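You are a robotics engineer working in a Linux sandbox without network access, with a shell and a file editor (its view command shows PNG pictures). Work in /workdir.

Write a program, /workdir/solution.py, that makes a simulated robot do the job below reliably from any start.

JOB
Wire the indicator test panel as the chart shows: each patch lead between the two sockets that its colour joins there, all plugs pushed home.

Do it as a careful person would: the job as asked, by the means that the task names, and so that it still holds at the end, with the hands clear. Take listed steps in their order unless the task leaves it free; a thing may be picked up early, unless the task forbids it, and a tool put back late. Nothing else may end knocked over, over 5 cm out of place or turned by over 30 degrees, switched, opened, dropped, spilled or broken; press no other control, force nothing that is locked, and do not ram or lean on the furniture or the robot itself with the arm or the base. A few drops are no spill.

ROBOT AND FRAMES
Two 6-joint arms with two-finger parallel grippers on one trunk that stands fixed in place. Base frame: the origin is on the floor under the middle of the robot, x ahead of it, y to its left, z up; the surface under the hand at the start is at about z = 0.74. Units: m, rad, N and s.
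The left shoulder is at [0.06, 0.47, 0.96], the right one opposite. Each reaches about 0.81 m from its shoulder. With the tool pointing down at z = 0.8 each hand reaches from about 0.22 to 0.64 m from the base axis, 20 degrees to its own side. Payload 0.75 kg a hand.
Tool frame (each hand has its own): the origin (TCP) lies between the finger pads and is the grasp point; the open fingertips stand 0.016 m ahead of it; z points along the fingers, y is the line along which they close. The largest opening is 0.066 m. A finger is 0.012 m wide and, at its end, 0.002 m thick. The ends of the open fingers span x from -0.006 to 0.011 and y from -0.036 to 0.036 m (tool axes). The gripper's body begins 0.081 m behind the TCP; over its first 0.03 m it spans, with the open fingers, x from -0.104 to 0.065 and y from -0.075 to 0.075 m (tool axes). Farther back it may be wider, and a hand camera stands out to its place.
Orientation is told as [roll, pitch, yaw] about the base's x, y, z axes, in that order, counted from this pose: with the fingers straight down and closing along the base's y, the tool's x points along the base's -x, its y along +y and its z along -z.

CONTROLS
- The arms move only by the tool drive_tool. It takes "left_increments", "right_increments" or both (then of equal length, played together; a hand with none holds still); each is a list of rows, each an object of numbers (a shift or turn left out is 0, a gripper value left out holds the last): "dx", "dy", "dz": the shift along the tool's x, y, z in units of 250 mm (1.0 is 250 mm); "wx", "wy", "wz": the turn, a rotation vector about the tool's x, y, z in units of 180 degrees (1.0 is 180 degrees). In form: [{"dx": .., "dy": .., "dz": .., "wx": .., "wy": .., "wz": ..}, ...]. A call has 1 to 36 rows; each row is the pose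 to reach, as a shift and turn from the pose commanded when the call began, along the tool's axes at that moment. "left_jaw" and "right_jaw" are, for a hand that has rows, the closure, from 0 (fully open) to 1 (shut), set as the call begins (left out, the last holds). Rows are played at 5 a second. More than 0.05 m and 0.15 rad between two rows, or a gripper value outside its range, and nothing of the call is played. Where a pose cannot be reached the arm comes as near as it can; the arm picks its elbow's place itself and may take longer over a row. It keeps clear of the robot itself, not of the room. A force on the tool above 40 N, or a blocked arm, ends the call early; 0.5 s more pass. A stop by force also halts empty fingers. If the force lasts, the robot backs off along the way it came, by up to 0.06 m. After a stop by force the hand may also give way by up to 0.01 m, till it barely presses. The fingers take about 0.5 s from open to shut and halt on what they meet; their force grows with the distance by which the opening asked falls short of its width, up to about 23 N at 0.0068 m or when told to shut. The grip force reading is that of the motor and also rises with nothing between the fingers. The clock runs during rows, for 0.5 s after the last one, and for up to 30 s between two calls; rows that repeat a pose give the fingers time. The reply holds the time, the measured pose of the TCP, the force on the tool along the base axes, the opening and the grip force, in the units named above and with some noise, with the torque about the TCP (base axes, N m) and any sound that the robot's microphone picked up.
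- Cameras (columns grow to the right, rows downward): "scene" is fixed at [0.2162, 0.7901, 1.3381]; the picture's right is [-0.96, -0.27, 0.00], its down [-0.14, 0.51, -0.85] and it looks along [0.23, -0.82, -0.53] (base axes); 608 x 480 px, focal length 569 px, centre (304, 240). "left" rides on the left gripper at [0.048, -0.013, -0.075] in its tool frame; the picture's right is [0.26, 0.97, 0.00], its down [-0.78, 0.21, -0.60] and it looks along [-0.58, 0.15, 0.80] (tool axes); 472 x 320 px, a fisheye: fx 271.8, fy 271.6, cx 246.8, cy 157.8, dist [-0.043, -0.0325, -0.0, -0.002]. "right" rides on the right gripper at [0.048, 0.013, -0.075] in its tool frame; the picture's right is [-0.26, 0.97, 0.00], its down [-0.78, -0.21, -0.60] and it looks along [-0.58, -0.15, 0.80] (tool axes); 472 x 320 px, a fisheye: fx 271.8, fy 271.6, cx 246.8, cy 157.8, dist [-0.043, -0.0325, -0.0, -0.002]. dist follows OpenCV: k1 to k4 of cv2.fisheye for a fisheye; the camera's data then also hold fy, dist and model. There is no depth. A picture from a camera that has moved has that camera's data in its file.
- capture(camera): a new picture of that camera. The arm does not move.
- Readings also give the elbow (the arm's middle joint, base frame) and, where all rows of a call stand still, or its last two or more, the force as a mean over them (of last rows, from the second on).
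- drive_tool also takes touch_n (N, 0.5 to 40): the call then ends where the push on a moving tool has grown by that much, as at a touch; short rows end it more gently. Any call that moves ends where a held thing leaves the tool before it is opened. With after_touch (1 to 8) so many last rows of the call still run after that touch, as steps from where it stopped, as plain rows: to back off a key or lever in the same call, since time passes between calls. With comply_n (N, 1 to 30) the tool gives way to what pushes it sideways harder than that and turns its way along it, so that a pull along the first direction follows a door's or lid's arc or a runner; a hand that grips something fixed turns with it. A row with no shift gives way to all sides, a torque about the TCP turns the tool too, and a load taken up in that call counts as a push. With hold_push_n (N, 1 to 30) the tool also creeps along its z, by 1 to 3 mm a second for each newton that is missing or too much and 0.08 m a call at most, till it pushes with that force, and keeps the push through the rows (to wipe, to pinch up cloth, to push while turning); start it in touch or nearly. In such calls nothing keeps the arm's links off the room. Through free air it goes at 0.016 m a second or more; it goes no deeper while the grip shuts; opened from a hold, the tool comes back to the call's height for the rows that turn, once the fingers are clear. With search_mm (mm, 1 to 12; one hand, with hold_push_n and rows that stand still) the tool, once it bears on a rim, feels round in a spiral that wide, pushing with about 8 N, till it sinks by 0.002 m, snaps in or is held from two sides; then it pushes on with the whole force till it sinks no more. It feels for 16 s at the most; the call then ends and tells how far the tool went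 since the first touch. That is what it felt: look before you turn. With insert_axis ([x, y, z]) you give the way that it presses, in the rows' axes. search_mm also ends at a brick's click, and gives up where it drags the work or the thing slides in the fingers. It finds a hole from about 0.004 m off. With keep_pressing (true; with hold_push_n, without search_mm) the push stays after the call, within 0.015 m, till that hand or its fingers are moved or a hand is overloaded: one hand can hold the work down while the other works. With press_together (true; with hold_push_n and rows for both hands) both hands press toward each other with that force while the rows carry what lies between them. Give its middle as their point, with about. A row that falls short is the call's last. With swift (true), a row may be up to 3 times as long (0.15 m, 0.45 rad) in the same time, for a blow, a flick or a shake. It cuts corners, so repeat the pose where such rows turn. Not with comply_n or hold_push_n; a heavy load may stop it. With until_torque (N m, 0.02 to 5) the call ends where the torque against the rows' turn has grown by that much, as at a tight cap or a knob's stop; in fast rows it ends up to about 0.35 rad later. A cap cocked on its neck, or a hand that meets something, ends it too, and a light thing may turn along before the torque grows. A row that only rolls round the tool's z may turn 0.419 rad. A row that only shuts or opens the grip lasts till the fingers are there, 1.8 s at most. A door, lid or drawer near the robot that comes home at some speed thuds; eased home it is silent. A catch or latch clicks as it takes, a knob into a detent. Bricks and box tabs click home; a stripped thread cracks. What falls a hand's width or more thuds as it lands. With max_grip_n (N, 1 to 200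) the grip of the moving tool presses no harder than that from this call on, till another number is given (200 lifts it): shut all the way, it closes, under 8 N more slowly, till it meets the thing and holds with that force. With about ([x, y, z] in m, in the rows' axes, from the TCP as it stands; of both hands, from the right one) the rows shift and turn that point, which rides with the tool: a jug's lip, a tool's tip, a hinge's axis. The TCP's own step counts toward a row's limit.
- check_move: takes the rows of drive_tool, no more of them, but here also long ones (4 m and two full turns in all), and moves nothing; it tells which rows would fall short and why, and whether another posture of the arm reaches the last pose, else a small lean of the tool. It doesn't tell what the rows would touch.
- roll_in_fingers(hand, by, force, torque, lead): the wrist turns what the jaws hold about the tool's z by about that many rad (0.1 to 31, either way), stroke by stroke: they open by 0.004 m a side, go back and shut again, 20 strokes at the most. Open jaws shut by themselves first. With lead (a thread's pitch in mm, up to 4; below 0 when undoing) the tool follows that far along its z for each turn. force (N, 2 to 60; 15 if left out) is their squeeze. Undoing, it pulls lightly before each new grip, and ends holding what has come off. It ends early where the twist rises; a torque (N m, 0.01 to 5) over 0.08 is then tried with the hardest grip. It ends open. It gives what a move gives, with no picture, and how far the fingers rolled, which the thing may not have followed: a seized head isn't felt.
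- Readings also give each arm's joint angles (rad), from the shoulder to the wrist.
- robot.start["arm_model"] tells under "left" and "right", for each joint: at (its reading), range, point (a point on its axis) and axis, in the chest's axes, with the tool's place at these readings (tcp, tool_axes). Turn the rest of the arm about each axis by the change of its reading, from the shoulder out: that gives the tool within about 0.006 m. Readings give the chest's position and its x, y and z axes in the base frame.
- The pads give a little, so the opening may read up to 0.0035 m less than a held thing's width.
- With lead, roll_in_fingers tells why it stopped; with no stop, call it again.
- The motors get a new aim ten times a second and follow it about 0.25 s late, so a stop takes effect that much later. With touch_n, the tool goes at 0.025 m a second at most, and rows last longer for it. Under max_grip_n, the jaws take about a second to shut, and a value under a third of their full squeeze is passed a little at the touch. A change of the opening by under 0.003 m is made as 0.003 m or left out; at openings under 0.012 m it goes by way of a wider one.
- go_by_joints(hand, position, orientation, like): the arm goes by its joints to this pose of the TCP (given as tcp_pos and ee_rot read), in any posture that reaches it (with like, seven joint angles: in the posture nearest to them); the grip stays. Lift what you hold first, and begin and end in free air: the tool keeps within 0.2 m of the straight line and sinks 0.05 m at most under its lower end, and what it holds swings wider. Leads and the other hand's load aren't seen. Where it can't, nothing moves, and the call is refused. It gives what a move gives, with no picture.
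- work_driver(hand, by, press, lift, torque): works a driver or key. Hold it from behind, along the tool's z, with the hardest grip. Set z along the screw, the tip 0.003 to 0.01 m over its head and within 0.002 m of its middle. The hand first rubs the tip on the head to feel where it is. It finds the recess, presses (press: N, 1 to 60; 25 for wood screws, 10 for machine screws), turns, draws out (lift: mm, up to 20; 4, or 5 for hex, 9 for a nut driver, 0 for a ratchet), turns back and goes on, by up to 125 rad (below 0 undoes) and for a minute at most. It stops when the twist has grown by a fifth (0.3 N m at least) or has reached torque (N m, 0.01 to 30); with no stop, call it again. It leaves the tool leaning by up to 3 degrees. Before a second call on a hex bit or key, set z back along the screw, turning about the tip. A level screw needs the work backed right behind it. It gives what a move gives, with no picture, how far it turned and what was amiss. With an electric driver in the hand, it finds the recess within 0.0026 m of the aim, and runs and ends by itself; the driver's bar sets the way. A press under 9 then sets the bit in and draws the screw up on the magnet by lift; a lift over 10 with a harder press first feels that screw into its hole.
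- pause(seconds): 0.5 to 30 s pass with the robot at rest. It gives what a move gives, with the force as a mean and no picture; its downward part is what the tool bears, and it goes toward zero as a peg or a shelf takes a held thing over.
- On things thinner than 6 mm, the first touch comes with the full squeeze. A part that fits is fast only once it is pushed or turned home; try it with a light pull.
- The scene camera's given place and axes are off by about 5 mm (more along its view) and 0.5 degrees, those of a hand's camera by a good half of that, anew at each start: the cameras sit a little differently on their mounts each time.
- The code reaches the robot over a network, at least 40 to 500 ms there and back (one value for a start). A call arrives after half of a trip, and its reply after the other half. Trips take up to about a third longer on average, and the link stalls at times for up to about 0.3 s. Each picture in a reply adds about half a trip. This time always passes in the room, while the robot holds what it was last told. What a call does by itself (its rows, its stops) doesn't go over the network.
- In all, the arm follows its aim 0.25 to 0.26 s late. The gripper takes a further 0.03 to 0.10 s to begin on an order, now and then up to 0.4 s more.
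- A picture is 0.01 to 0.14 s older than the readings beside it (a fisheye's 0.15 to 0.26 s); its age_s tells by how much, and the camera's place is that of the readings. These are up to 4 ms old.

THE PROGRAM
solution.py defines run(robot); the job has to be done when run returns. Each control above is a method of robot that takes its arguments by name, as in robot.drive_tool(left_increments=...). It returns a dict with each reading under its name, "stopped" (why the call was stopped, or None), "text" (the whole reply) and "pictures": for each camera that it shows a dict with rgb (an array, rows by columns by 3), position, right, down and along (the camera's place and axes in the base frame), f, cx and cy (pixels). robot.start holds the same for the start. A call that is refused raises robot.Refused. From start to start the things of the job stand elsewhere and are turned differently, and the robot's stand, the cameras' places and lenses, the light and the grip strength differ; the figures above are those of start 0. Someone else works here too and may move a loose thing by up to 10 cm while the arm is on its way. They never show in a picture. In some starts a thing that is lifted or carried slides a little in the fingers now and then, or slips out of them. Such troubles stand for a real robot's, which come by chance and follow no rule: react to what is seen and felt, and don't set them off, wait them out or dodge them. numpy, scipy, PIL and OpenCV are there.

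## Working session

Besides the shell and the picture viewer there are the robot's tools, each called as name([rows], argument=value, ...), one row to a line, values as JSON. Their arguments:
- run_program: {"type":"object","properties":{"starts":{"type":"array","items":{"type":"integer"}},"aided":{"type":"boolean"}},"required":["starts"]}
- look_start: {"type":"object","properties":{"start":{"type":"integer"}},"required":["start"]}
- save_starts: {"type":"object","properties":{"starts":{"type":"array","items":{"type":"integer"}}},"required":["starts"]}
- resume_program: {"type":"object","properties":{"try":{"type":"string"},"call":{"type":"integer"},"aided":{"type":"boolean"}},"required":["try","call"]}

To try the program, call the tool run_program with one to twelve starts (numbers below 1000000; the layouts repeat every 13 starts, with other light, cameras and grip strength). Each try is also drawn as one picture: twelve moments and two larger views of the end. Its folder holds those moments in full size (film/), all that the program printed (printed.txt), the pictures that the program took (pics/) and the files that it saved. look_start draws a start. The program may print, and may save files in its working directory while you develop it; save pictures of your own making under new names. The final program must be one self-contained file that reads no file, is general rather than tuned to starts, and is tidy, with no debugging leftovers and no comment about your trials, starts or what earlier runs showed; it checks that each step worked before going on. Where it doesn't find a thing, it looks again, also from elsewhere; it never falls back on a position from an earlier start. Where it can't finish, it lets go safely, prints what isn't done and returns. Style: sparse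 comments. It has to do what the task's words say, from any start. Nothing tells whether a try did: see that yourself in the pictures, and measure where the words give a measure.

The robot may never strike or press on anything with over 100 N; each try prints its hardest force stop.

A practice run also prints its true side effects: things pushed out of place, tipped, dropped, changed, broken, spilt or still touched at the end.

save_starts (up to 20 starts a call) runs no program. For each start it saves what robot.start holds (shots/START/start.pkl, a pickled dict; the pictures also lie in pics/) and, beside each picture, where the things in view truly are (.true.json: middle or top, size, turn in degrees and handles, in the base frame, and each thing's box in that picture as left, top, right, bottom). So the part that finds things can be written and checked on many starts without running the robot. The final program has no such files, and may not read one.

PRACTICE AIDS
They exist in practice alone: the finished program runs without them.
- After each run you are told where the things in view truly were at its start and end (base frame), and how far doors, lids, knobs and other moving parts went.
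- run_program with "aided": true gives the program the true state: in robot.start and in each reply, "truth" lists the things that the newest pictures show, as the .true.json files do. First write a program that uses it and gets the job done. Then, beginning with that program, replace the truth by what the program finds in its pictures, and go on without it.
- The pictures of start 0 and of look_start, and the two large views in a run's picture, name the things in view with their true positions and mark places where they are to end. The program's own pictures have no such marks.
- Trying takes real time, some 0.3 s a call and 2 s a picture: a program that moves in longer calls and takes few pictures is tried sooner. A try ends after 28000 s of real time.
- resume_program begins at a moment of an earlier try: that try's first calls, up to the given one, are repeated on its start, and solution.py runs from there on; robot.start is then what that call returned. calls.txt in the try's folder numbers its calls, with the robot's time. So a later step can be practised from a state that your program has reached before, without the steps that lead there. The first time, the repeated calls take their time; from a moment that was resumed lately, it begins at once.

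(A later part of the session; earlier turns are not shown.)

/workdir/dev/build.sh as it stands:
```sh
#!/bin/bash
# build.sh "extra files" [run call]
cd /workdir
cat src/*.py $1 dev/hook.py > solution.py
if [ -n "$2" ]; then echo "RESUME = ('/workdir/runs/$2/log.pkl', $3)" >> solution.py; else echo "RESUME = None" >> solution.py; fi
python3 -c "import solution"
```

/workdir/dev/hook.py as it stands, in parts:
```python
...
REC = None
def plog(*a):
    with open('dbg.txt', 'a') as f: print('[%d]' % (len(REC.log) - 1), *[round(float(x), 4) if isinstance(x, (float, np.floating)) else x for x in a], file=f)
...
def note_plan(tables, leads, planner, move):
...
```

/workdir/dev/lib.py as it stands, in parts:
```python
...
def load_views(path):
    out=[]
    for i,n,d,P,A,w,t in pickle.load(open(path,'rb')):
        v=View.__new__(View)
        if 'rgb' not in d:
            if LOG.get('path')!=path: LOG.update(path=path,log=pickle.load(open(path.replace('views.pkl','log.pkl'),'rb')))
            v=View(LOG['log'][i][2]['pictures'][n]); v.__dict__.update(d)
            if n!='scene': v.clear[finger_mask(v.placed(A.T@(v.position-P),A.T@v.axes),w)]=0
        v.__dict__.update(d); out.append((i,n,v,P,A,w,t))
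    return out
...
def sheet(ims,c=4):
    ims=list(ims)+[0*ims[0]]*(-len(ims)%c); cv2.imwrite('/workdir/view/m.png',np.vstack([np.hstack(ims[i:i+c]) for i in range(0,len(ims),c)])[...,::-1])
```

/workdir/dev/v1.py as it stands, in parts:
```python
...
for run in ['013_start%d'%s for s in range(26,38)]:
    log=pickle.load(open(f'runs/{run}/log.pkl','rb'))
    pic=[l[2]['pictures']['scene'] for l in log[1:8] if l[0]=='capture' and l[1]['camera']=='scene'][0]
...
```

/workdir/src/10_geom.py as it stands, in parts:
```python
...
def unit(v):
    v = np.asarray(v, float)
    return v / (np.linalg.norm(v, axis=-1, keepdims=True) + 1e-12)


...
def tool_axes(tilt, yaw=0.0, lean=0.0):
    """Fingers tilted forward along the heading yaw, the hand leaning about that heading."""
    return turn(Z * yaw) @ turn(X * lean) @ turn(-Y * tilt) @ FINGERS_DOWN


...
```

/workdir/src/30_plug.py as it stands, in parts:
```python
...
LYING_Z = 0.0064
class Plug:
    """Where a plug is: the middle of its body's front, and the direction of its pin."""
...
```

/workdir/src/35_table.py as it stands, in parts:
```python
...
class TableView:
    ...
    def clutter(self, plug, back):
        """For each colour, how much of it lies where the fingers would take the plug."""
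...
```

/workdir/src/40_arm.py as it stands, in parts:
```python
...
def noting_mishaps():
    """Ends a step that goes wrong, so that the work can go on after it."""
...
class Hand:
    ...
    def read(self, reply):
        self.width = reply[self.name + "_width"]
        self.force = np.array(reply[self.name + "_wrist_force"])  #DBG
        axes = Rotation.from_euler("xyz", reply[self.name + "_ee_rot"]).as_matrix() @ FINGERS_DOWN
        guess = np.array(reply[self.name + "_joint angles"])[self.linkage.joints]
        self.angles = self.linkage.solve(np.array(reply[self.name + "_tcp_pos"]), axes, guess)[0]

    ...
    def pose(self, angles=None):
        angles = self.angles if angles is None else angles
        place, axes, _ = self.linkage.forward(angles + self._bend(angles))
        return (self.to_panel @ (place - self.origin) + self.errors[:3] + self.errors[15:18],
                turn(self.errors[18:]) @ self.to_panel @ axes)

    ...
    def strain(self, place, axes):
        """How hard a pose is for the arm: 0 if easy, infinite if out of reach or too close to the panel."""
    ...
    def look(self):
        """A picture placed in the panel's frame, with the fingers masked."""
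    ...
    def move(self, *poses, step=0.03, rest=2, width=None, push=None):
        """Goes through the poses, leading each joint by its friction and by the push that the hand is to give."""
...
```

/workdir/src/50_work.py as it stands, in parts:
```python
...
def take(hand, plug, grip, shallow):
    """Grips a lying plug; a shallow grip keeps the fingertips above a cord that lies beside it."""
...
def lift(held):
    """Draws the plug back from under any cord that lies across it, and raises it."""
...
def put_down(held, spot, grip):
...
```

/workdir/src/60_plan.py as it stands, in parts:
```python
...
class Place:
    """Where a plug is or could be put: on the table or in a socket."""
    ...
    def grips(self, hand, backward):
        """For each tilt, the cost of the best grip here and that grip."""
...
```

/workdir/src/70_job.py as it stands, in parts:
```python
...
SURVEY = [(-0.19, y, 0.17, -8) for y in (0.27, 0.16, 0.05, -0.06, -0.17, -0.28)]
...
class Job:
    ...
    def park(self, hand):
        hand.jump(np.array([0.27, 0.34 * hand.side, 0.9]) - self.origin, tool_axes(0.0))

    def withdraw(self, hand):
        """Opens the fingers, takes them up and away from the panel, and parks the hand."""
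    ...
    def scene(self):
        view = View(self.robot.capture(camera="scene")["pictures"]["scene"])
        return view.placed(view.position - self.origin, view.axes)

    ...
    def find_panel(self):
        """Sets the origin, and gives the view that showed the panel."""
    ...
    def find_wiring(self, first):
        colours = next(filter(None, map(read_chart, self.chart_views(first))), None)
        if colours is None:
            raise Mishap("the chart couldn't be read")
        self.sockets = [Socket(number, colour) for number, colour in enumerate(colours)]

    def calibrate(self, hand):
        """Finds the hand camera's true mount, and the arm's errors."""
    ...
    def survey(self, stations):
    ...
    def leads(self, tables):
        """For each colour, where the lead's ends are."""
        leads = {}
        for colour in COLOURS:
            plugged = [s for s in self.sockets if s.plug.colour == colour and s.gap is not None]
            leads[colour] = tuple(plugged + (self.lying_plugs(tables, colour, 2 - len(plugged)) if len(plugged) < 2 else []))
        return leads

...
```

View /workdir/runs/014_start45/maps.png

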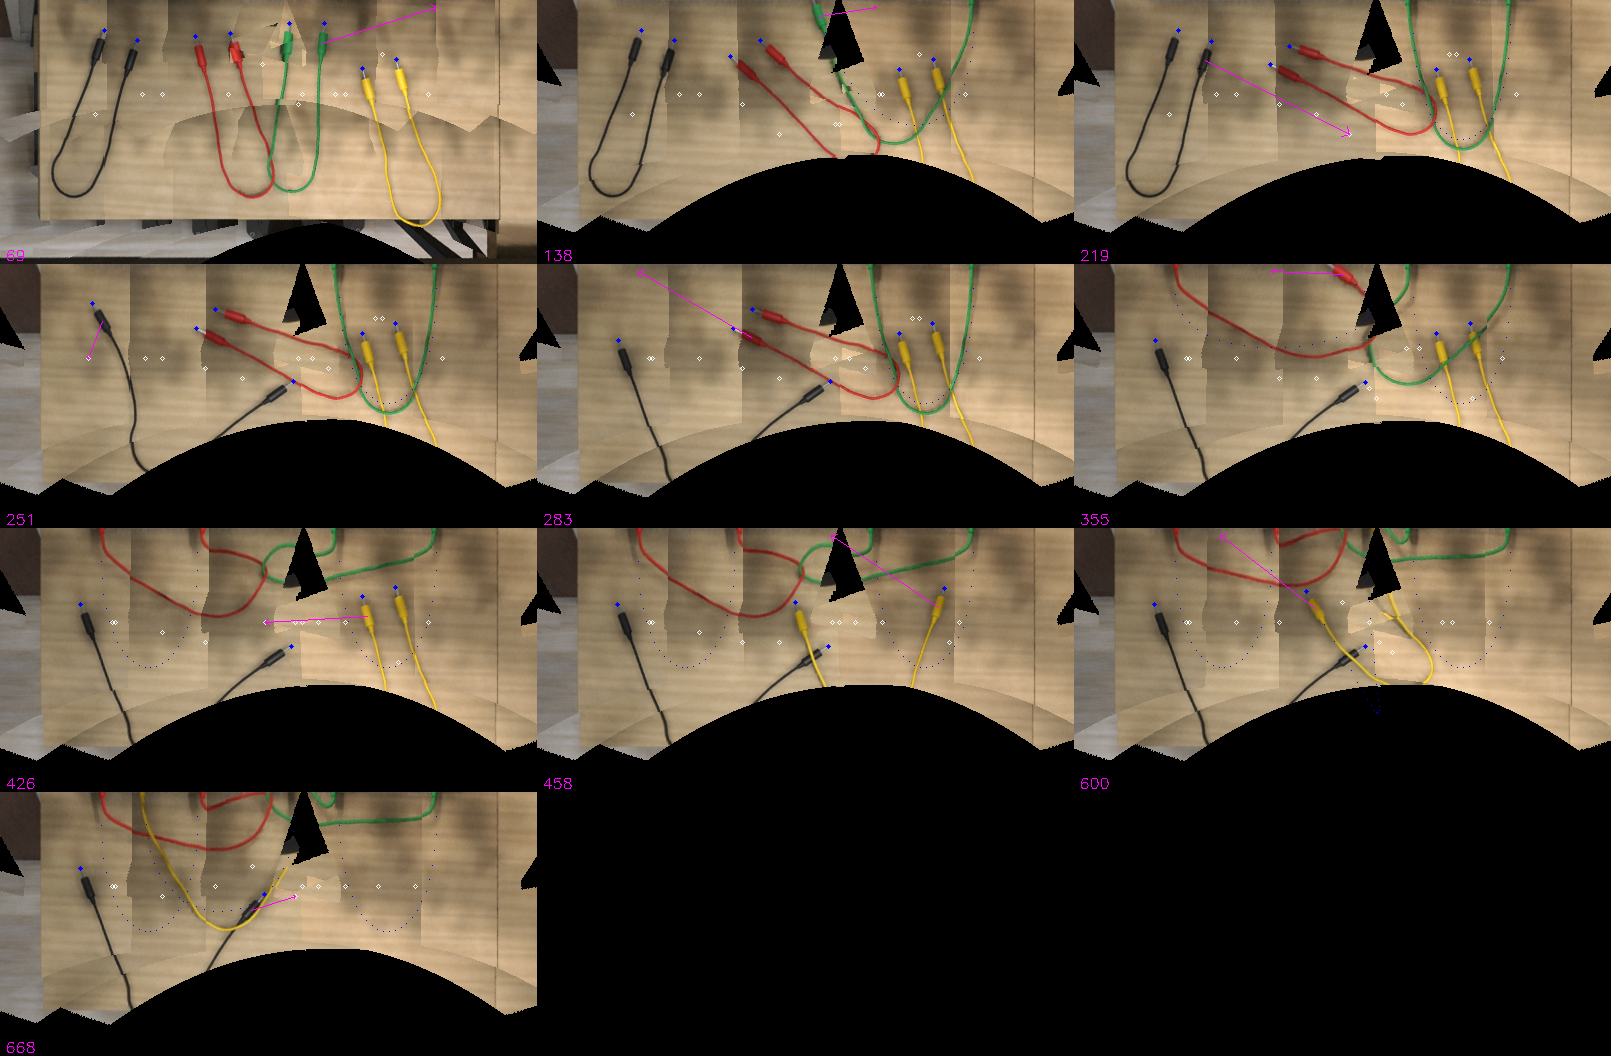

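View /workdir/runs/014_start39/film.png

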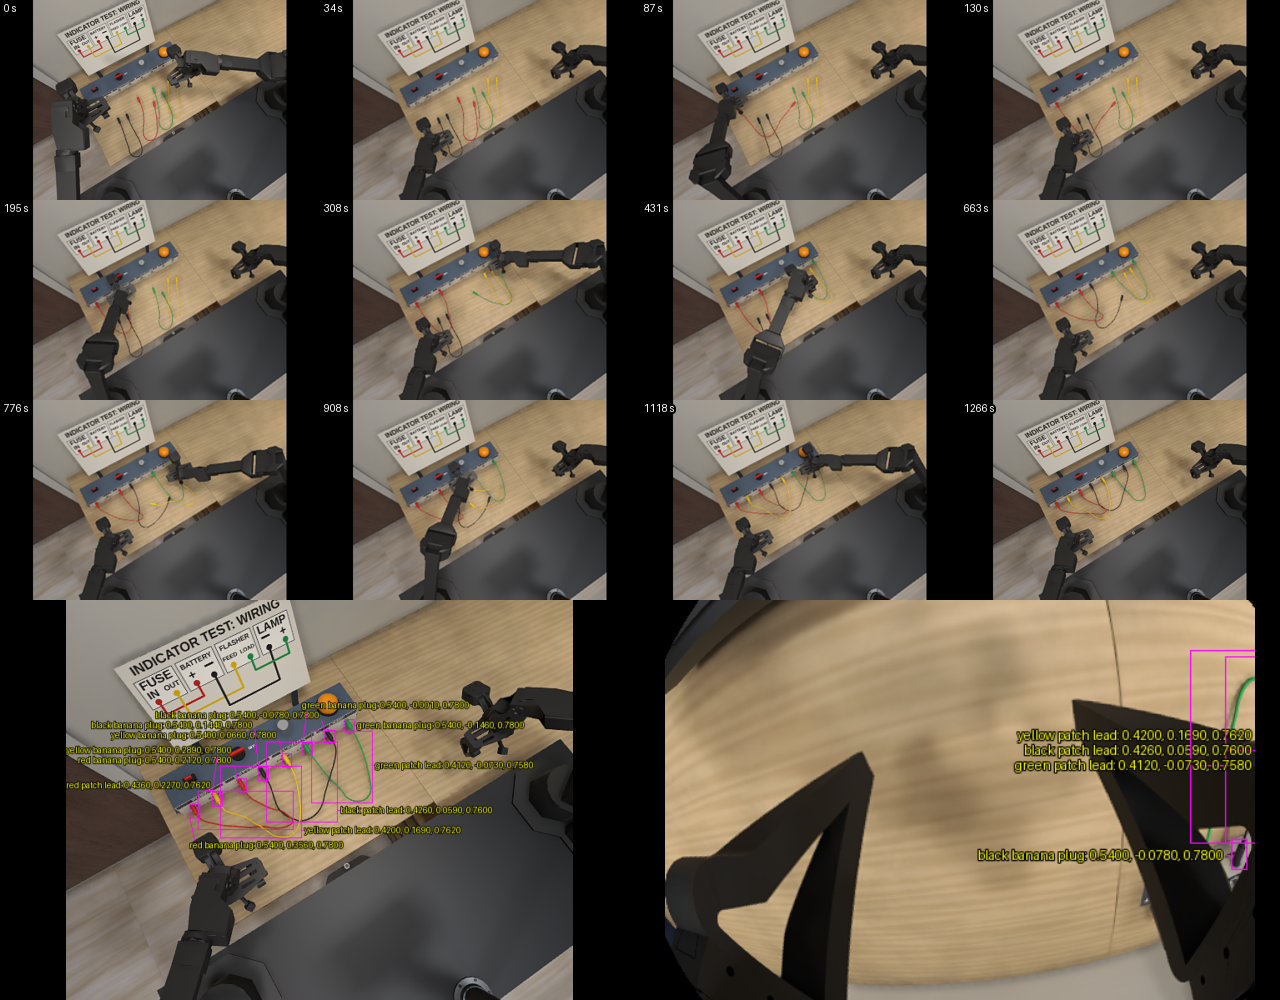

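```bash
cd /workdir; grep -h "MISHAP" runs/*/dbg.txt | sed -e 's/^\[[0-9]*\] //' -e 's/red\|green\|black\|yellow/C/g' -e 's/left\|right/H/g' | cut -c1-80 | sed 's/[0-9.]\+/N/g' | sort | uniq -c | sort -rn | head -20; grep -n "slipped" runs/*/dbg.txt | head; grep -h "TEXT" runs/014*/dbg.txt | sed -e 's/^\[[0-9]*\] //' | sed 's/[0-9.]\+/N/g'| cut -c1-150 | sort | uniq -c | sort -rn | head; cat dev/w4.py
```

```text
     50 MISHAP the H arm stopped: stopped in row N (H hand): the force on the tool passe
     28 MISHAP the H arm stopped: stopped in row N (H hand): the held thing H the tool; 
     28 MISHAP the H arm stopped: stopped in row N (H hand): the force on the tool pass
     28 MISHAP the C plug isn't where it was seen
     21 MISHAP the H arm didn't get where it was sent
      6 MISHAP the fingers didn't close on the C plug alone
      5 MISHAP the C plug doesn't sit clear in the fingers
      3 MISHAP the H arm stopped: stopped in row N (H hand): the held thing H the tool;
      2 MISHAP the H arm stopped: stopped in row N (H hand): the arm was blocked; the co
      1 MISHAP the C plug has turned too far in the fingers
      1 MISHAP the C plug doesn't sit well in the fingers
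      1 MISHAP a place is out of the H arm's reach
     92 TEXT ['heard: snap']
      1 TEXT ['heard: thud']
exec(open('/workdir/dev/lib.py').read())
class R0: start=pickle.load(open('shots/0/start.pkl','rb'))
h=Hand(R0,'left',set()); h.origin=np.array([0,0,0.74]); print(np.round(h.linkage.limits,2).tolist(), h.linkage.straight_elbow, h.linkage.points[1], h.linkage.arm_length, h.linkage.hand_length)
def f(x,y,z,t,yaw=0):
    a=h.posture(np.array([x,y,z]),tool_axes(np.radians(t),np.radians(yaw)))
    if a is None: return ' --'
    room=np.minimum(a-h.linkage.limits[:,0],h.linkage.limits[:,1]-a); e=a[2]-h.linkage.straight_elbow
    return ' J%d'%room.argmin() if room.min()<0.1 else '  E' if e<0.3 else '  W' if a[4]<0.2 else '  .'
ys=np.arange(0.45,-0.21,-0.05)
print(' '*16,''.join('%3d'%round(y*100) for y in ys))
for z in (0.25,0.5):
  for t,yaw in ((20,0),(45,0),(70,0),(45,-40),(70,-40)):
    for x in (0.26,0.35,0.45): print('z%.2f t%d y%3d x%.2f'%(z,t,yaw,x),''.join(f(x,y,z,t,yaw) for y in ys))
```

```bash
cd /workdir; python3 - <<'E'
import json,glob
for s in range(13):
    t=json.load(open(glob.glob(f'shots/{s}/**/*scene*.true.json',recursive=True)[0]))
    if s==0: print([ (x['name']) for x in (t if isinstance(t,list) else t['things'])][:20])
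E
grep -h "seen\|origin" runs/014*/dbg.txt | awk '/origin/{n=0; printf "\n%s %s %s |", $3,$4,$5} /seen/{ if(n++<8) {sub(/TRUE.*/,""); gsub(/[\[\]]/," "); printf " %s %d,%d,%d", substr($3,1,1),$4,$5,$6}}'
```

```text
['red patch lead', 'red banana plug', 'red banana plug', 'yellow patch lead', 'yellow banana plug', 'yellow banana plug', 'black patch lead', 'black banana plug', 'black banana plug', 'green patch lead', 'green banana plug', 'green banana plug']

[556.4 117.1 740. | r -161,-24,-20 r -92,39,-8 y -103,-213,-29 y -80,-167,-28 g -140,-98,-6 g -88,-64,-12 b -146,141,-6 b -140,192,-6
[549. 54.4 740. | r -114,56,11 r -104,5,11 y -142,-134,19 y -123,-183,21 g -72,-82,19 g -56,-131,19 b -77,204,-30 b -52,249,-30
[556.4 112.5 740. | r -131,71,7 r -125,20,6 y -49,-279,-1 y -47,-227,-2 g -86,-108,-23 g -66,-60,-22 b -74,258,-2 b -76,206,-2
[551. 64.5 740. | r -111,44,-6 r -117,-6,-6 y -99,-251,-9 y -90,-200,-9 g -51,-144,-7 g -45,-92,-7 b -79,230,5 b -74,178,6
[554.9 100.8 740. | r -125,59,-25 r -103,106,-26 y -120,-187,-17 y -104,-137,-18 g -115,-64,-12 g -104,-13,-12 b -129,185,-14 b -101,231,-7
[555.5 -44.1 740. | r -66,52,7 r -60,1,7 y -70,-208,20 y -52,-257,20 g -80,-151,-12 g -68,-100,-13 b -51,143,0 b -51,195,0
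[540.1 60.2 740. | r -79,49,16 r -85,103,14 y -119,-198,15 y -133,-148,15 g -71,-79,175 b -91,206,-18 b -75,255,-18 r -85,102,14
[555.6 52.5 740. | r -124,106,37 r -84,57,32 y -126,-241,5 y -131,-190,5 g -93,-48,-29 g -67,-3,-29 b -129,233,7 b -122,181,7
[541.7 57.6 740. | r -131,49,-4 r -119,89,-7 y -93,-281,-23 y -73,-233,-23 g -110,-81,-28 g -86,-33,-28 b -131,143,5 b -139,192,10
[499.2 -37.6 740. | r -108,6,10 r -90,72,18 y -103,-273,-33 y -74,-229,-33 g -69,-137,-19 g -52,-88,-19 b -91,147,9 b -98,199,9
[553.3 56. 740. | r -105,76,27 r -100,27,33 y -144,-208,-24 y -123,-161,-24 g -76,-91,-29 g -54,-44,-26 b -162,162,-26 b -139,209,-26
[544.5 60.5 740. | r -79,-11,-10 r -70,39,-10 y -139,-160,-28 y -163,-207,-28 g -57,-130,23 b -92,219,-30 b -66,264,-29 r -79,-11,-10
```

```bash
cd /workdir; cp -r src dev/src_014; cat > dev/h1.py <<'E'

HANG = 0.47
def hoist_pose(hand, point, most=70):
    offset = hand.origin + point - hand.linkage.points[1]
    radial = np.arctan2(offset[1], offset[0])
    opts = []
    for tilt in range(most, 10, -10):
        for share in (0, 0.35, 0.7, 1.0):
            axes = tool_axes(np.radians(tilt), share * radial)
            opts.append((hand.strain(point, axes) + 0.03 * (most - tilt) + 0.5 * abs(share * radial), tilt, share * radial, axes))
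    c, tilt, yaw, axes = min(opts, key=lambda o: o[0])
    plog('   pose', point * 1000, round(c, 2), tilt, round(np.degrees(yaw)))
    return point, axes

def snap(job, hand, colour, what):
    job.scene()
    ts = [t for t in REC.truth or [] if t['name'].endswith('banana plug')]
    plog('SNAP', what, 'tcp', hand.pose()[0] * 1000, 'F', hand.force, ' | '.join('%s %s %d %d' % (t['name'][0], ((np.array(t['centre']) - job.origin) * 1000).round().astype(int), t['yaw'] - 90, t['tilt']) for t in ts if t['name'].startswith(colour) or what in ('before', 'top', 'after')))

def exp_run(self):
    for hand in self.hands:
        self.park(hand)
    overview = self.find_panel()
    for hand in self.hands:
        self.calibrate(hand)
    self.find_wiring(overview)
    for colour, hi, land, rest in (('red', 0, (-0.09, 0.11), (-0.1, 0.24)), ('yellow', 1, (-0.09, 0.05 - self.origin[1]), (-0.1, -0.1 - self.origin[1])), ('black', 0, (-0.09, -0.05 - self.origin[1]), (-0.12, 0.14 - self.origin[1]))):
      with noting_mishaps():
        tables = self.survey(SURVEY); leads = self.leads(tables); note_plan(tables, leads, None, None)
        hand = self.hands[hi]
        start = min(leads[colour], key=lambda p: min([g[0] for g in p.grips(hand, False).values()] + [99]) + 4 * sum(p.clutter.values()))
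        tilt = min(start.grips(hand, False), key=lambda t: start.grips(hand, False)[t][0]); grip = start.grips(hand, False)[tilt][1]
        snap(self, hand, colour, 'before')
        held = take(hand, start.plug, grip, False); lift(held)
        p = hand.pose()[0] * [1, 1, 0]; p[0] = min(p[0], -0.1)
        hand.move(hoist_pose(hand, p + 0.12 * Z), step=0.015); hand.look(); snap(self, hand, colour, 'low')
        hand.move(hoist_pose(hand, p + 0.3 * Z), step=0.015); snap(self, hand, colour, 'mid')
        hand.move(hoist_pose(hand, p + 0.53 * Z), step=0.015); snap(self, hand, colour, 'top')
        top = np.r_[land, 0.53]; pose = hoist_pose(hand, top); ahead = -0.035 * unit(pose[1][:, 0] * [1, 1, 0])
        hand.move(hoist_pose(hand, top + ahead), step=0.015, rest=5); snap(self, hand, colour, 'over'); snap(self, hand, colour, 'over')
        plog('land', np.array(land) * 1000, ahead * 1000)
        base = np.r_[land, 0] + ahead; side = (rest[1] - land[1]) * Y
        hand.move(hoist_pose(hand, base + (HANG + 0.015) * Z), step=0.01); snap(self, hand, colour, 'near')
        hand.move(hoist_pose(hand, base - 0.1 * X + (HANG - 0.07) * Z), step=0.01); snap(self, hand, colour, 'tip')
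        hand.move(hoist_pose(hand, base - 0.2 * X + (HANG - 0.17) * Z), step=0.012); snap(self, hand, colour, 'back')
        hand.move(hoist_pose(hand, base - 0.2 * X + 0.6 * side + 0.21 * Z, 50), step=0.012); snap(self, hand, colour, 'turn')
        hand.move(hoist_pose(hand, base - 0.14 * X + side + 0.13 * Z, 30), step=0.012); snap(self, hand, colour, 'forth')
        spot = Place(Plug(colour, [*rest, LYING_Z], X))
        put_down(held, spot.plug, spot.grips(hand, False)[tilt][1])
      self.withdraw(hand); snap(self, hand, colour, 'after')
    tables = self.survey(SURVEY); note_plan(tables, self.leads(tables), None, None)
Job.run = exp_run
E
dev/build.sh dev/h1.py
```

```text
(no output)
```

run_program(starts=[54,58,59,62], aided=true)

```text
start 54: the program ran to its end; ended at 278 s after 167 calls; force stops 0; side effects: none; picture: runs/015_start54/film.png
truly, at the start (base frame, m): red patch lead middle [0.292, 0.134, 0.742]; red banana plug middle [0.42, 0.177, 0.746], turned 97.0 degrees; red banana plug middle [0.426, 0.125, 0.746], turned 96.0 degrees; yellow patch lead middle [0.371, -0.143, 0.742]; yellow banana plug middle [0.504, -0.122, 0.746], turned 88.0 degrees; yellow banana plug middle [0.502, -0.174, 0.746], turned 88.0 degrees; black patch lead middle [0.344, 0.342, 0.742]; black banana plug middle [0.477, 0.363, 0.746], turned 88.0 degrees; black banana plug middle [0.475, 0.311, 0.746], turned 88.0 degrees; green patch lead middle [0.354, 0.073, 0.744]; green banana plug middle [0.486, 0.045, 0.746], turned 68.0 degrees; green banana plug middle [0.466, -0.003, 0.746], turned 67.0 degrees
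truly, at the end (base frame, m): red patch lead middle [0.351, 0.34, 0.742]; red banana plug middle [0.5, 0.357, 0.747], turned 78.0 degrees; red banana plug middle [0.441, 0.222, 0.747], turned 56.0 degrees; yellow patch lead middle [0.404, -0.02, 0.745]; yellow banana plug middle [0.46, -0.14, 0.747], turned 17.0 degrees; yellow banana plug middle [0.427, -0.151, 0.747], turned 17.0 degrees; black patch lead middle [0.418, 0.2, 0.748]; black banana plug middle [0.415, 0.338, 0.747], turned 173.0 degrees; black banana plug middle [0.435, 0.324, 0.748], turned -176.0 degrees; green patch lead middle [0.355, 0.074, 0.742]; green banana plug middle [0.486, 0.045, 0.747], turned 67.0 degrees; green banana plug middle [0.466, -0.002, 0.747], turned 67.0 degrees
Setback: a place is out of the right arm's reach.
Setback: a place is out of the left arm's reach.
Not done: the red plug isn't in FUSE IN.
Not done: the yellow plug isn't in FUSE OUT.
Not done: the red plug isn't in BATTERY +.
Not done: the black plug isn't in BATTERY -.
Not done: the yellow plug isn't in FLASHER FEED.
Not done: the green plug isn't in FLASHER LOAD.
Not done: the black plug isn't in LAMP -.
Not done: the green plug isn't in LAMP +.

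start 58: the program ran to its end; ended at 213 s after 167 calls; force stops 0; side effects: none; picture: runs/015_start58/film.png
truly, at the start (base frame, m): red patch lead middle [0.342, 0.098, 0.743]; red banana plug middle [0.467, 0.158, 0.746], turned 104.0 degrees; red banana plug middle [0.472, 0.105, 0.746], turned 106.0 degrees; yellow patch lead middle [0.298, -0.153, 0.742]; yellow banana plug middle [0.419, -0.093, 0.746], turned 105.0 degrees; yellow banana plug middle [0.432, -0.143, 0.746], turned 105.0 degrees; black patch lead middle [0.343, 0.327, 0.742]; black banana plug middle [0.477, 0.31, 0.746], turned 72.0 degrees; black banana plug middle [0.461, 0.261, 0.746], turned 72.0 degrees; green patch lead middle [0.354, 0.014, 0.743]; green banana plug middle [0.485, 0.026, 0.746], turned 84.0 degrees; green banana plug middle [0.486, -0.026, 0.746], turned 84.0 degrees
truly, at the end (base frame, m): red patch lead middle [0.346, 0.298, 0.742]; red banana plug middle [0.495, 0.305, 0.747], turned 78.0 degrees; red banana plug middle [0.429, 0.177, 0.747], turned 53.0 degrees; yellow patch lead middle [0.343, 0.001, 0.744]; yellow banana plug middle [0.384, -0.125, 0.747], turned 9.0 degrees; yellow banana plug middle [0.363, -0.128, 0.747], turned 19.0 degrees; black patch lead middle [0.422, 0.17, 0.745]; black banana plug middle [0.394, 0.301, 0.747], turned 180.0 degrees; black banana plug middle [0.43, 0.301, 0.747], turned -172.0 degrees; green patch lead middle [0.377, 0.068, 0.742]; green banana plug middle [0.512, 0.063, 0.747], turned 68.0 degrees; green banana plug middle [0.486, -0.027, 0.747], turned 65.0 degrees
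Setback: a place is out of the right arm's reach.
Setback: a place is out of the left arm's reach.
Not done: the red plug isn't in FUSE IN.
Not done: the yellow plug isn't in FUSE OUT.
Not done: the red plug isn't in BATTERY +.
Not done: the black plug isn't in BATTERY -.
Not done: the yellow plug isn't in FLASHER FEED.
Not done: the green plug isn't in FLASHER LOAD.
Not done: the black plug isn't in LAMP -.
Not done: the green plug isn't in LAMP +.

start 59: the program ran to its end; ended at 232 s after 167 calls; force stops 0; side effects: none; picture: runs/015_start59/film.png
truly, at the start (base frame, m): red patch lead middle [0.341, 0.058, 0.744]; red banana plug middle [0.427, 0.161, 0.747], turned 127.0 degrees; red banana plug middle [0.467, 0.112, 0.747], turned 121.0 degrees; yellow patch lead middle [0.292, -0.174, 0.742]; yellow banana plug middle [0.421, -0.135, 0.746], turned 96.0 degrees; yellow banana plug middle [0.426, -0.187, 0.746], turned 96.0 degrees; black patch lead middle [0.295, 0.246, 0.742]; black banana plug middle [0.423, 0.287, 0.746], turned 97.0 degrees; black banana plug middle [0.429, 0.236, 0.746], turned 97.0 degrees; green patch lead middle [0.355, 0.094, 0.743]; green banana plug middle [0.484, 0.052, 0.746], turned 61.0 degrees; green banana plug middle [0.458, 0.006, 0.747], turned 61.0 degrees
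truly, at the end (base frame, m): red patch lead middle [0.304, 0.245, 0.743]; red banana plug middle [0.443, 0.305, 0.746], turned 97.0 degrees; red banana plug middle [0.425, 0.166, 0.747], turned 74.0 degrees; yellow patch lead middle [0.37, -0.034, 0.742]; yellow banana plug middle [0.387, -0.164, 0.747], turned -1.0 degrees; yellow banana plug middle [0.364, -0.167, 0.747], turned 6.0 degrees; black patch lead middle [0.447, 0.107, 0.751]; black banana plug middle [0.358, 0.199, 0.747], turned -134.0 degrees; black banana plug middle [0.382, 0.228, 0.748], turned -146.0 degrees; green patch lead middle [0.393, 0.143, 0.744]; green banana plug middle [0.494, 0.067, 0.747], turned -116.0 degrees; green banana plug middle [0.473, 0.039, 0.747], turned -147.0 degrees
Setback: a place is out of the right arm's reach.
Setback: a place is out of the left arm's reach.
Not done: the red plug isn't in FUSE IN.
Not done: the yellow plug isn't in FUSE OUT.
Not done: the red plug isn't in BATTERY +.
Not done: the black plug isn't in BATTERY -.
Not done: the yellow plug isn't in FLASHER FEED.
Not done: the green plug isn't in FLASHER LOAD.
Not done: the black plug isn't in LAMP -.
Not done: the green plug isn't in LAMP +.

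start 62: the program ran to its end; ended at 213 s after 167 calls; force stops 0; side effects: none; picture: runs/015_start62/film.png
truly, at the start (base frame, m): red patch lead middle [0.331, 0.047, 0.745]; red banana plug middle [0.446, 0.132, 0.746], turned 117.0 degrees; red banana plug middle [0.451, 0.082, 0.747], turned 122.0 degrees; yellow patch lead middle [0.297, -0.076, 0.742]; yellow banana plug middle [0.428, -0.106, 0.746], turned 66.0 degrees; yellow banana plug middle [0.407, -0.154, 0.746], turned 66.0 degrees; black patch lead middle [0.282, 0.299, 0.742]; black banana plug middle [0.412, 0.264, 0.746], turned 64.0 degrees; black banana plug middle [0.39, 0.217, 0.746], turned 64.0 degrees; green patch lead middle [0.37, 0.05, 0.742]; green banana plug middle [0.497, 0.011, 0.746], turned 64.0 degrees; green banana plug middle [0.475, -0.036, 0.746], turned 62.0 degrees
truly, at the end (base frame, m): red patch lead middle [0.303, 0.247, 0.744]; red banana plug middle [0.425, 0.159, 0.748], turned -114.0 degrees; red banana plug middle [0.438, 0.297, 0.747], turned -90.0 degrees; yellow patch lead middle [0.361, 0.01, 0.745]; yellow banana plug middle [0.403, -0.115, 0.747], turned 10.0 degrees; yellow banana plug middle [0.385, -0.118, 0.747], turned 21.0 degrees; black patch lead middle [0.352, 0.132, 0.748]; black banana plug middle [0.308, 0.266, 0.747], turned -170.0 degrees; black banana plug middle [0.353, 0.259, 0.747], turned -171.0 degrees; green patch lead middle [0.37, 0.05, 0.742]; green banana plug middle [0.497, 0.011, 0.747], turned 64.0 degrees; green banana plug middle [0.475, -0.036, 0.747], turned 62.0 degrees
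Setback: a place is out of the right arm's reach.
Setback: a place is out of the left arm's reach.
Not done: the red plug isn't in FUSE IN.
Not done: the yellow plug isn't in FUSE OUT.
Not done: the red plug isn't in BATTERY +.
Not done: the black plug isn't in BATTERY -.
Not done: the yellow plug isn't in FLASHER FEED.
Not done: the green plug isn't in FLASHER LOAD.
Not done: the black plug isn't in LAMP -.
Not done: the green plug isn't in LAMP +.
```

```bash
cd /workdir; grep "SNAP\|pose\|land\|MISHAP" runs/015_start59/dbg.txt | cut -c1-330 | head -50; cat > dev/sc.py <<'E'
exec(open('/workdir/dev/lib.py').read())
ims=[]
for a in sys.argv[1:]:
    run,idx=a.split(':'); log=pickle.load(open(f'runs/{run}/log.pkl','rb'))
    sc=[i for i,(n,k,r) in enumerate(log) if k.get('camera')=='scene']
    for k in idx.split(','):
        i=sc[int(k)]; im=np.ascontiguousarray(log[i][2]['pictures']['scene']['rgb'][0:400,60:460]); cv2.putText(im,'%s/%d'%(run[-2:],i),(3,14),0,0.5,(255,0,255)); ims.append(im)
sheet(ims,4)
E
python3 dev/sc.py 015_start59:1,2,3,4,5,7,8,9,10,11,12,17
```

```text
[36] SNAP before tcp [-272.5  282.3  165. ] F [ 7.8 -5.3  0.4] r [-120  108    7] 37 88 | r [-80  59   7] 31 87 | y [-126 -188    6] 6 90 | y [-121 -240    6] 6 90 | b [-124  234    6] 7 90 | b [-118  183    6] 7 90 | g [-63  -1   6] -29 90 | g [-89 -47   7] -29 89
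[49]    pose [-158.7   83.6  120. ] 0.0 70 0
[52] SNAP low tcp [-159.4   86.   123.4] F [ 3.1 -8.3 -6.8] r [-141   88  122] -1 137 | r [-80  59   7] 31 87
[52]    pose [-158.7   83.6  300. ] 0.0 70 0
[54] SNAP mid tcp [-158.8   85.4  298.8] F [-0.8  0.3 -8. ] r [-142   85  297] -1 138 | r [-75  51   7] 28 90
[54]    pose [-158.7   83.6  530. ] 0.15 70 0
[56] SNAP top tcp [-159.5   81.8  527. ] F [-4.2 10.2 -9.7] r [-144   77  526] -1 138 | r [-240   88   60] -188 7 | y [-126 -188    6] 6 90 | y [-121 -240    6] 6 90 | b [-124  234    6] 7 90 | b [-118  183    6] 7 90 | g [-53  14   7] -207 93 | g [-75 -15   7] -240 90
[56]    pose [-90. 110. 530.] 0.19 70 0
[56]    pose [-55. 110. 530.] 0.27 70 -12
[58] SNAP over tcp [-55.5 111.7 531.9] F [-8.4  6.4 -7. ] r [-40 103 532] -14 138 | r [-118  100   64] -196 4
[59] SNAP over tcp [-55.5 111.7 531.9] F [-8.4  6.4 -7. ] r [-40 103 532] -14 138 | r [-114  101   64] -196 3
[59] land [-90. 110.] [35. -0.  0.]
[59]    pose [-55. 110. 485.] 0.12 70 0
[61] SNAP near tcp [-54.6 107.9 486.6] F [ 2.1 -0.5  4.4] r [-38 103 486] -2 138 | r [-98 103  28] -185 0
[61]    pose [-155.  110.  400.] 0.0 70 0
[63] SNAP tip tcp [-154.3  111.5  401.3] F [ 6.5 -9.7  2.3] r [-138  109  399] -8 139 | r [-124  107   10] -178 73
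[63]    pose [-255.  110.  300.] 0.0 70 0
[65] SNAP back tcp [-254.5  111.4  302.9] F [ 1.4 -0.6  3.6] r [-237  112  301] -8 139 | r [-124  113    8] -93 84
[65]    pose [-255.  188.  210.] 0.0 50 0
[67] SNAP turn tcp [-254.8  185.   210.7] F [ 1.6 -9.3 -2.1] r [-238  187  205] -5 120 | r [-124  113    8] -94 84
[67]    pose [-195.  240.  130.] 0.03 30 0
[69] SNAP forth tcp [-197.6  242.1  127.3] F [ 0.6 -3.2  3.4] r [-184  243  120] -1 99 | r [-124  113    8] -89 84
[77] SNAP after tcp [-272.4  287.1  157.9] F [ 7.6 -4.4 -2.4] r [-104  251    7] 6 90 | r [-124  113    8] -93 84 | y [-126 -188    6] 6 90 | y [-121 -240    6] 6 90 | b [-126  233    7] 6 90 | b [-118  183    7] 7 90 | g [-53  14   8] -207 94 | g [-75 -15   7] -240 90
[92] SNAP before tcp [-275.7 -391.9  162.1] F [8.3 4.6 0. ] r [-104  251    7] 6 90 | r [-124  113    8] -93 84 | y [-126 -188    6] 6 90 | y [-121 -240    6] 6 90 | b [-126  233    7] 6 90 | b [-118  183    7] 7 90 | g [-53  14   8] -207 94 | g [-75 -15   7] -240 90
[105]    pose [-165.4 -191.1  120. ] 0.0 70 0
[108] SNAP low tcp [-167.5 -190.3  118.7] F [1.8 2.9 2.4] y [-152 -189  111] 2 139 | y [-122 -240    7] 6 90
[108]    pose [-165.4 -191.1  300. ] 0.0 70 0
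[110] SNAP mid tcp [-165.6 -192.1  301.7] F [ 0.3  0.4 -5.9] y [-151 -191  295] 1 141 | y [-116 -254    7] -15 90
[110]    pose [-165.4 -191.1  530. ] 0.14 70 0
[112] SNAP top tcp [-165.  -192.3  528.6] F [-4.2 -9.2 -7.6] r [-104  251    7] 6 90 | r [-124  113    8] -93 84 | y [-151 -191  521] 2 140 | y [-245 -157   57] -185 9 | b [-126  233    7] 6 90 | b [-118  183    7] 7 90 | g [-53  14   8] -207 94 | g [-75 -15   7] -240 90
[112]    pose [-90.   -2.7 530. ] inf 70 0
[112]    pose [-55.   -2.7 530. ] inf 70 0
[112] MISHAP a place is out of the right arm's reach
[115] SNAP after tcp [-273.7 -391.6  162.2] F [ 7.2  5.2 -0.6] r [-104  251    7] 6 90 | r [-124  113    8] -93 84 | y [-160 -217    7] -91 90 | y [-183 -220    7] -84 90 | b [-126  233    7] 6 90 | b [-118  183    7] 7 90 | g [-53  14   8] -207 94 | g [-75 -15   7] -240 90
[130] SNAP before tcp [-274.3  284.1  163.7] F [ 6.6 -4.7  0.4] r [-104  251    7] 6 90 | r [-124  113    8] -93 84 | y [-160 -217    7] -91 90 | y [-183 -220    7] -84 90 | b [-126  233    7] 6 90 | b [-118  183    7] 7 90 | g [-53  14   8] -207 94 | g [-75 -15   7] -240 90
[143]    pose [-159.1  176.4  120. ] 0.14 70 0
[146] SNAP low tcp [-157.9  175.8  124.6] F [ 3.7 -7.2 -6.8] b [-124  234    7] 2 90 | b [-142  178  121] -1 145
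[146]    pose [-159.1  176.4  300. ] 0.0 70 0
[148] SNAP mid tcp [-160.4  177.9  298.6] F [-1.3  0.3 -6.3] b [-114  236    6] 18 90 | b [-145  177  295] -1 145
[148]    pose [-159.1  176.4  530. ] 0.02 70 0
[150] SNAP top tcp [-157.9  177.4  529.3] F [-4.3  5.5 -5. ] r [-104  253    6] 7 90 | r [-124  113    8] -93 84 | y [-160 -217    7] -91 90 | y [-183 -220    7] -84 90 | b [-231  135   55] -176 9 | b [-144  172  525] -1 145 | g [-53  14   8] -207 94 | g [-75 -15   7] -240 90
[150]    pose [ -90.  -102.7  530. ] inf 70 0
[150]    pose [ -55.  -102.7  530. ] inf 70 0
[150] MISHAP a place is out of the left arm's reach
[153] SNAP after tcp [-273.5  285.9  167.1] F [ 1.7 -0.5  5.1] r [-104  252    6] 7 90 | r [-122  113    7] -16 90 | y [-160 -217    7] -91 90 | y [-183 -220    7] -84 90 | b [-189  146    7] -224 87 | b [-165  175    8] -236 81 | g [-53  14   7] -206 93 | g [-74 -14   7] -237 90
```

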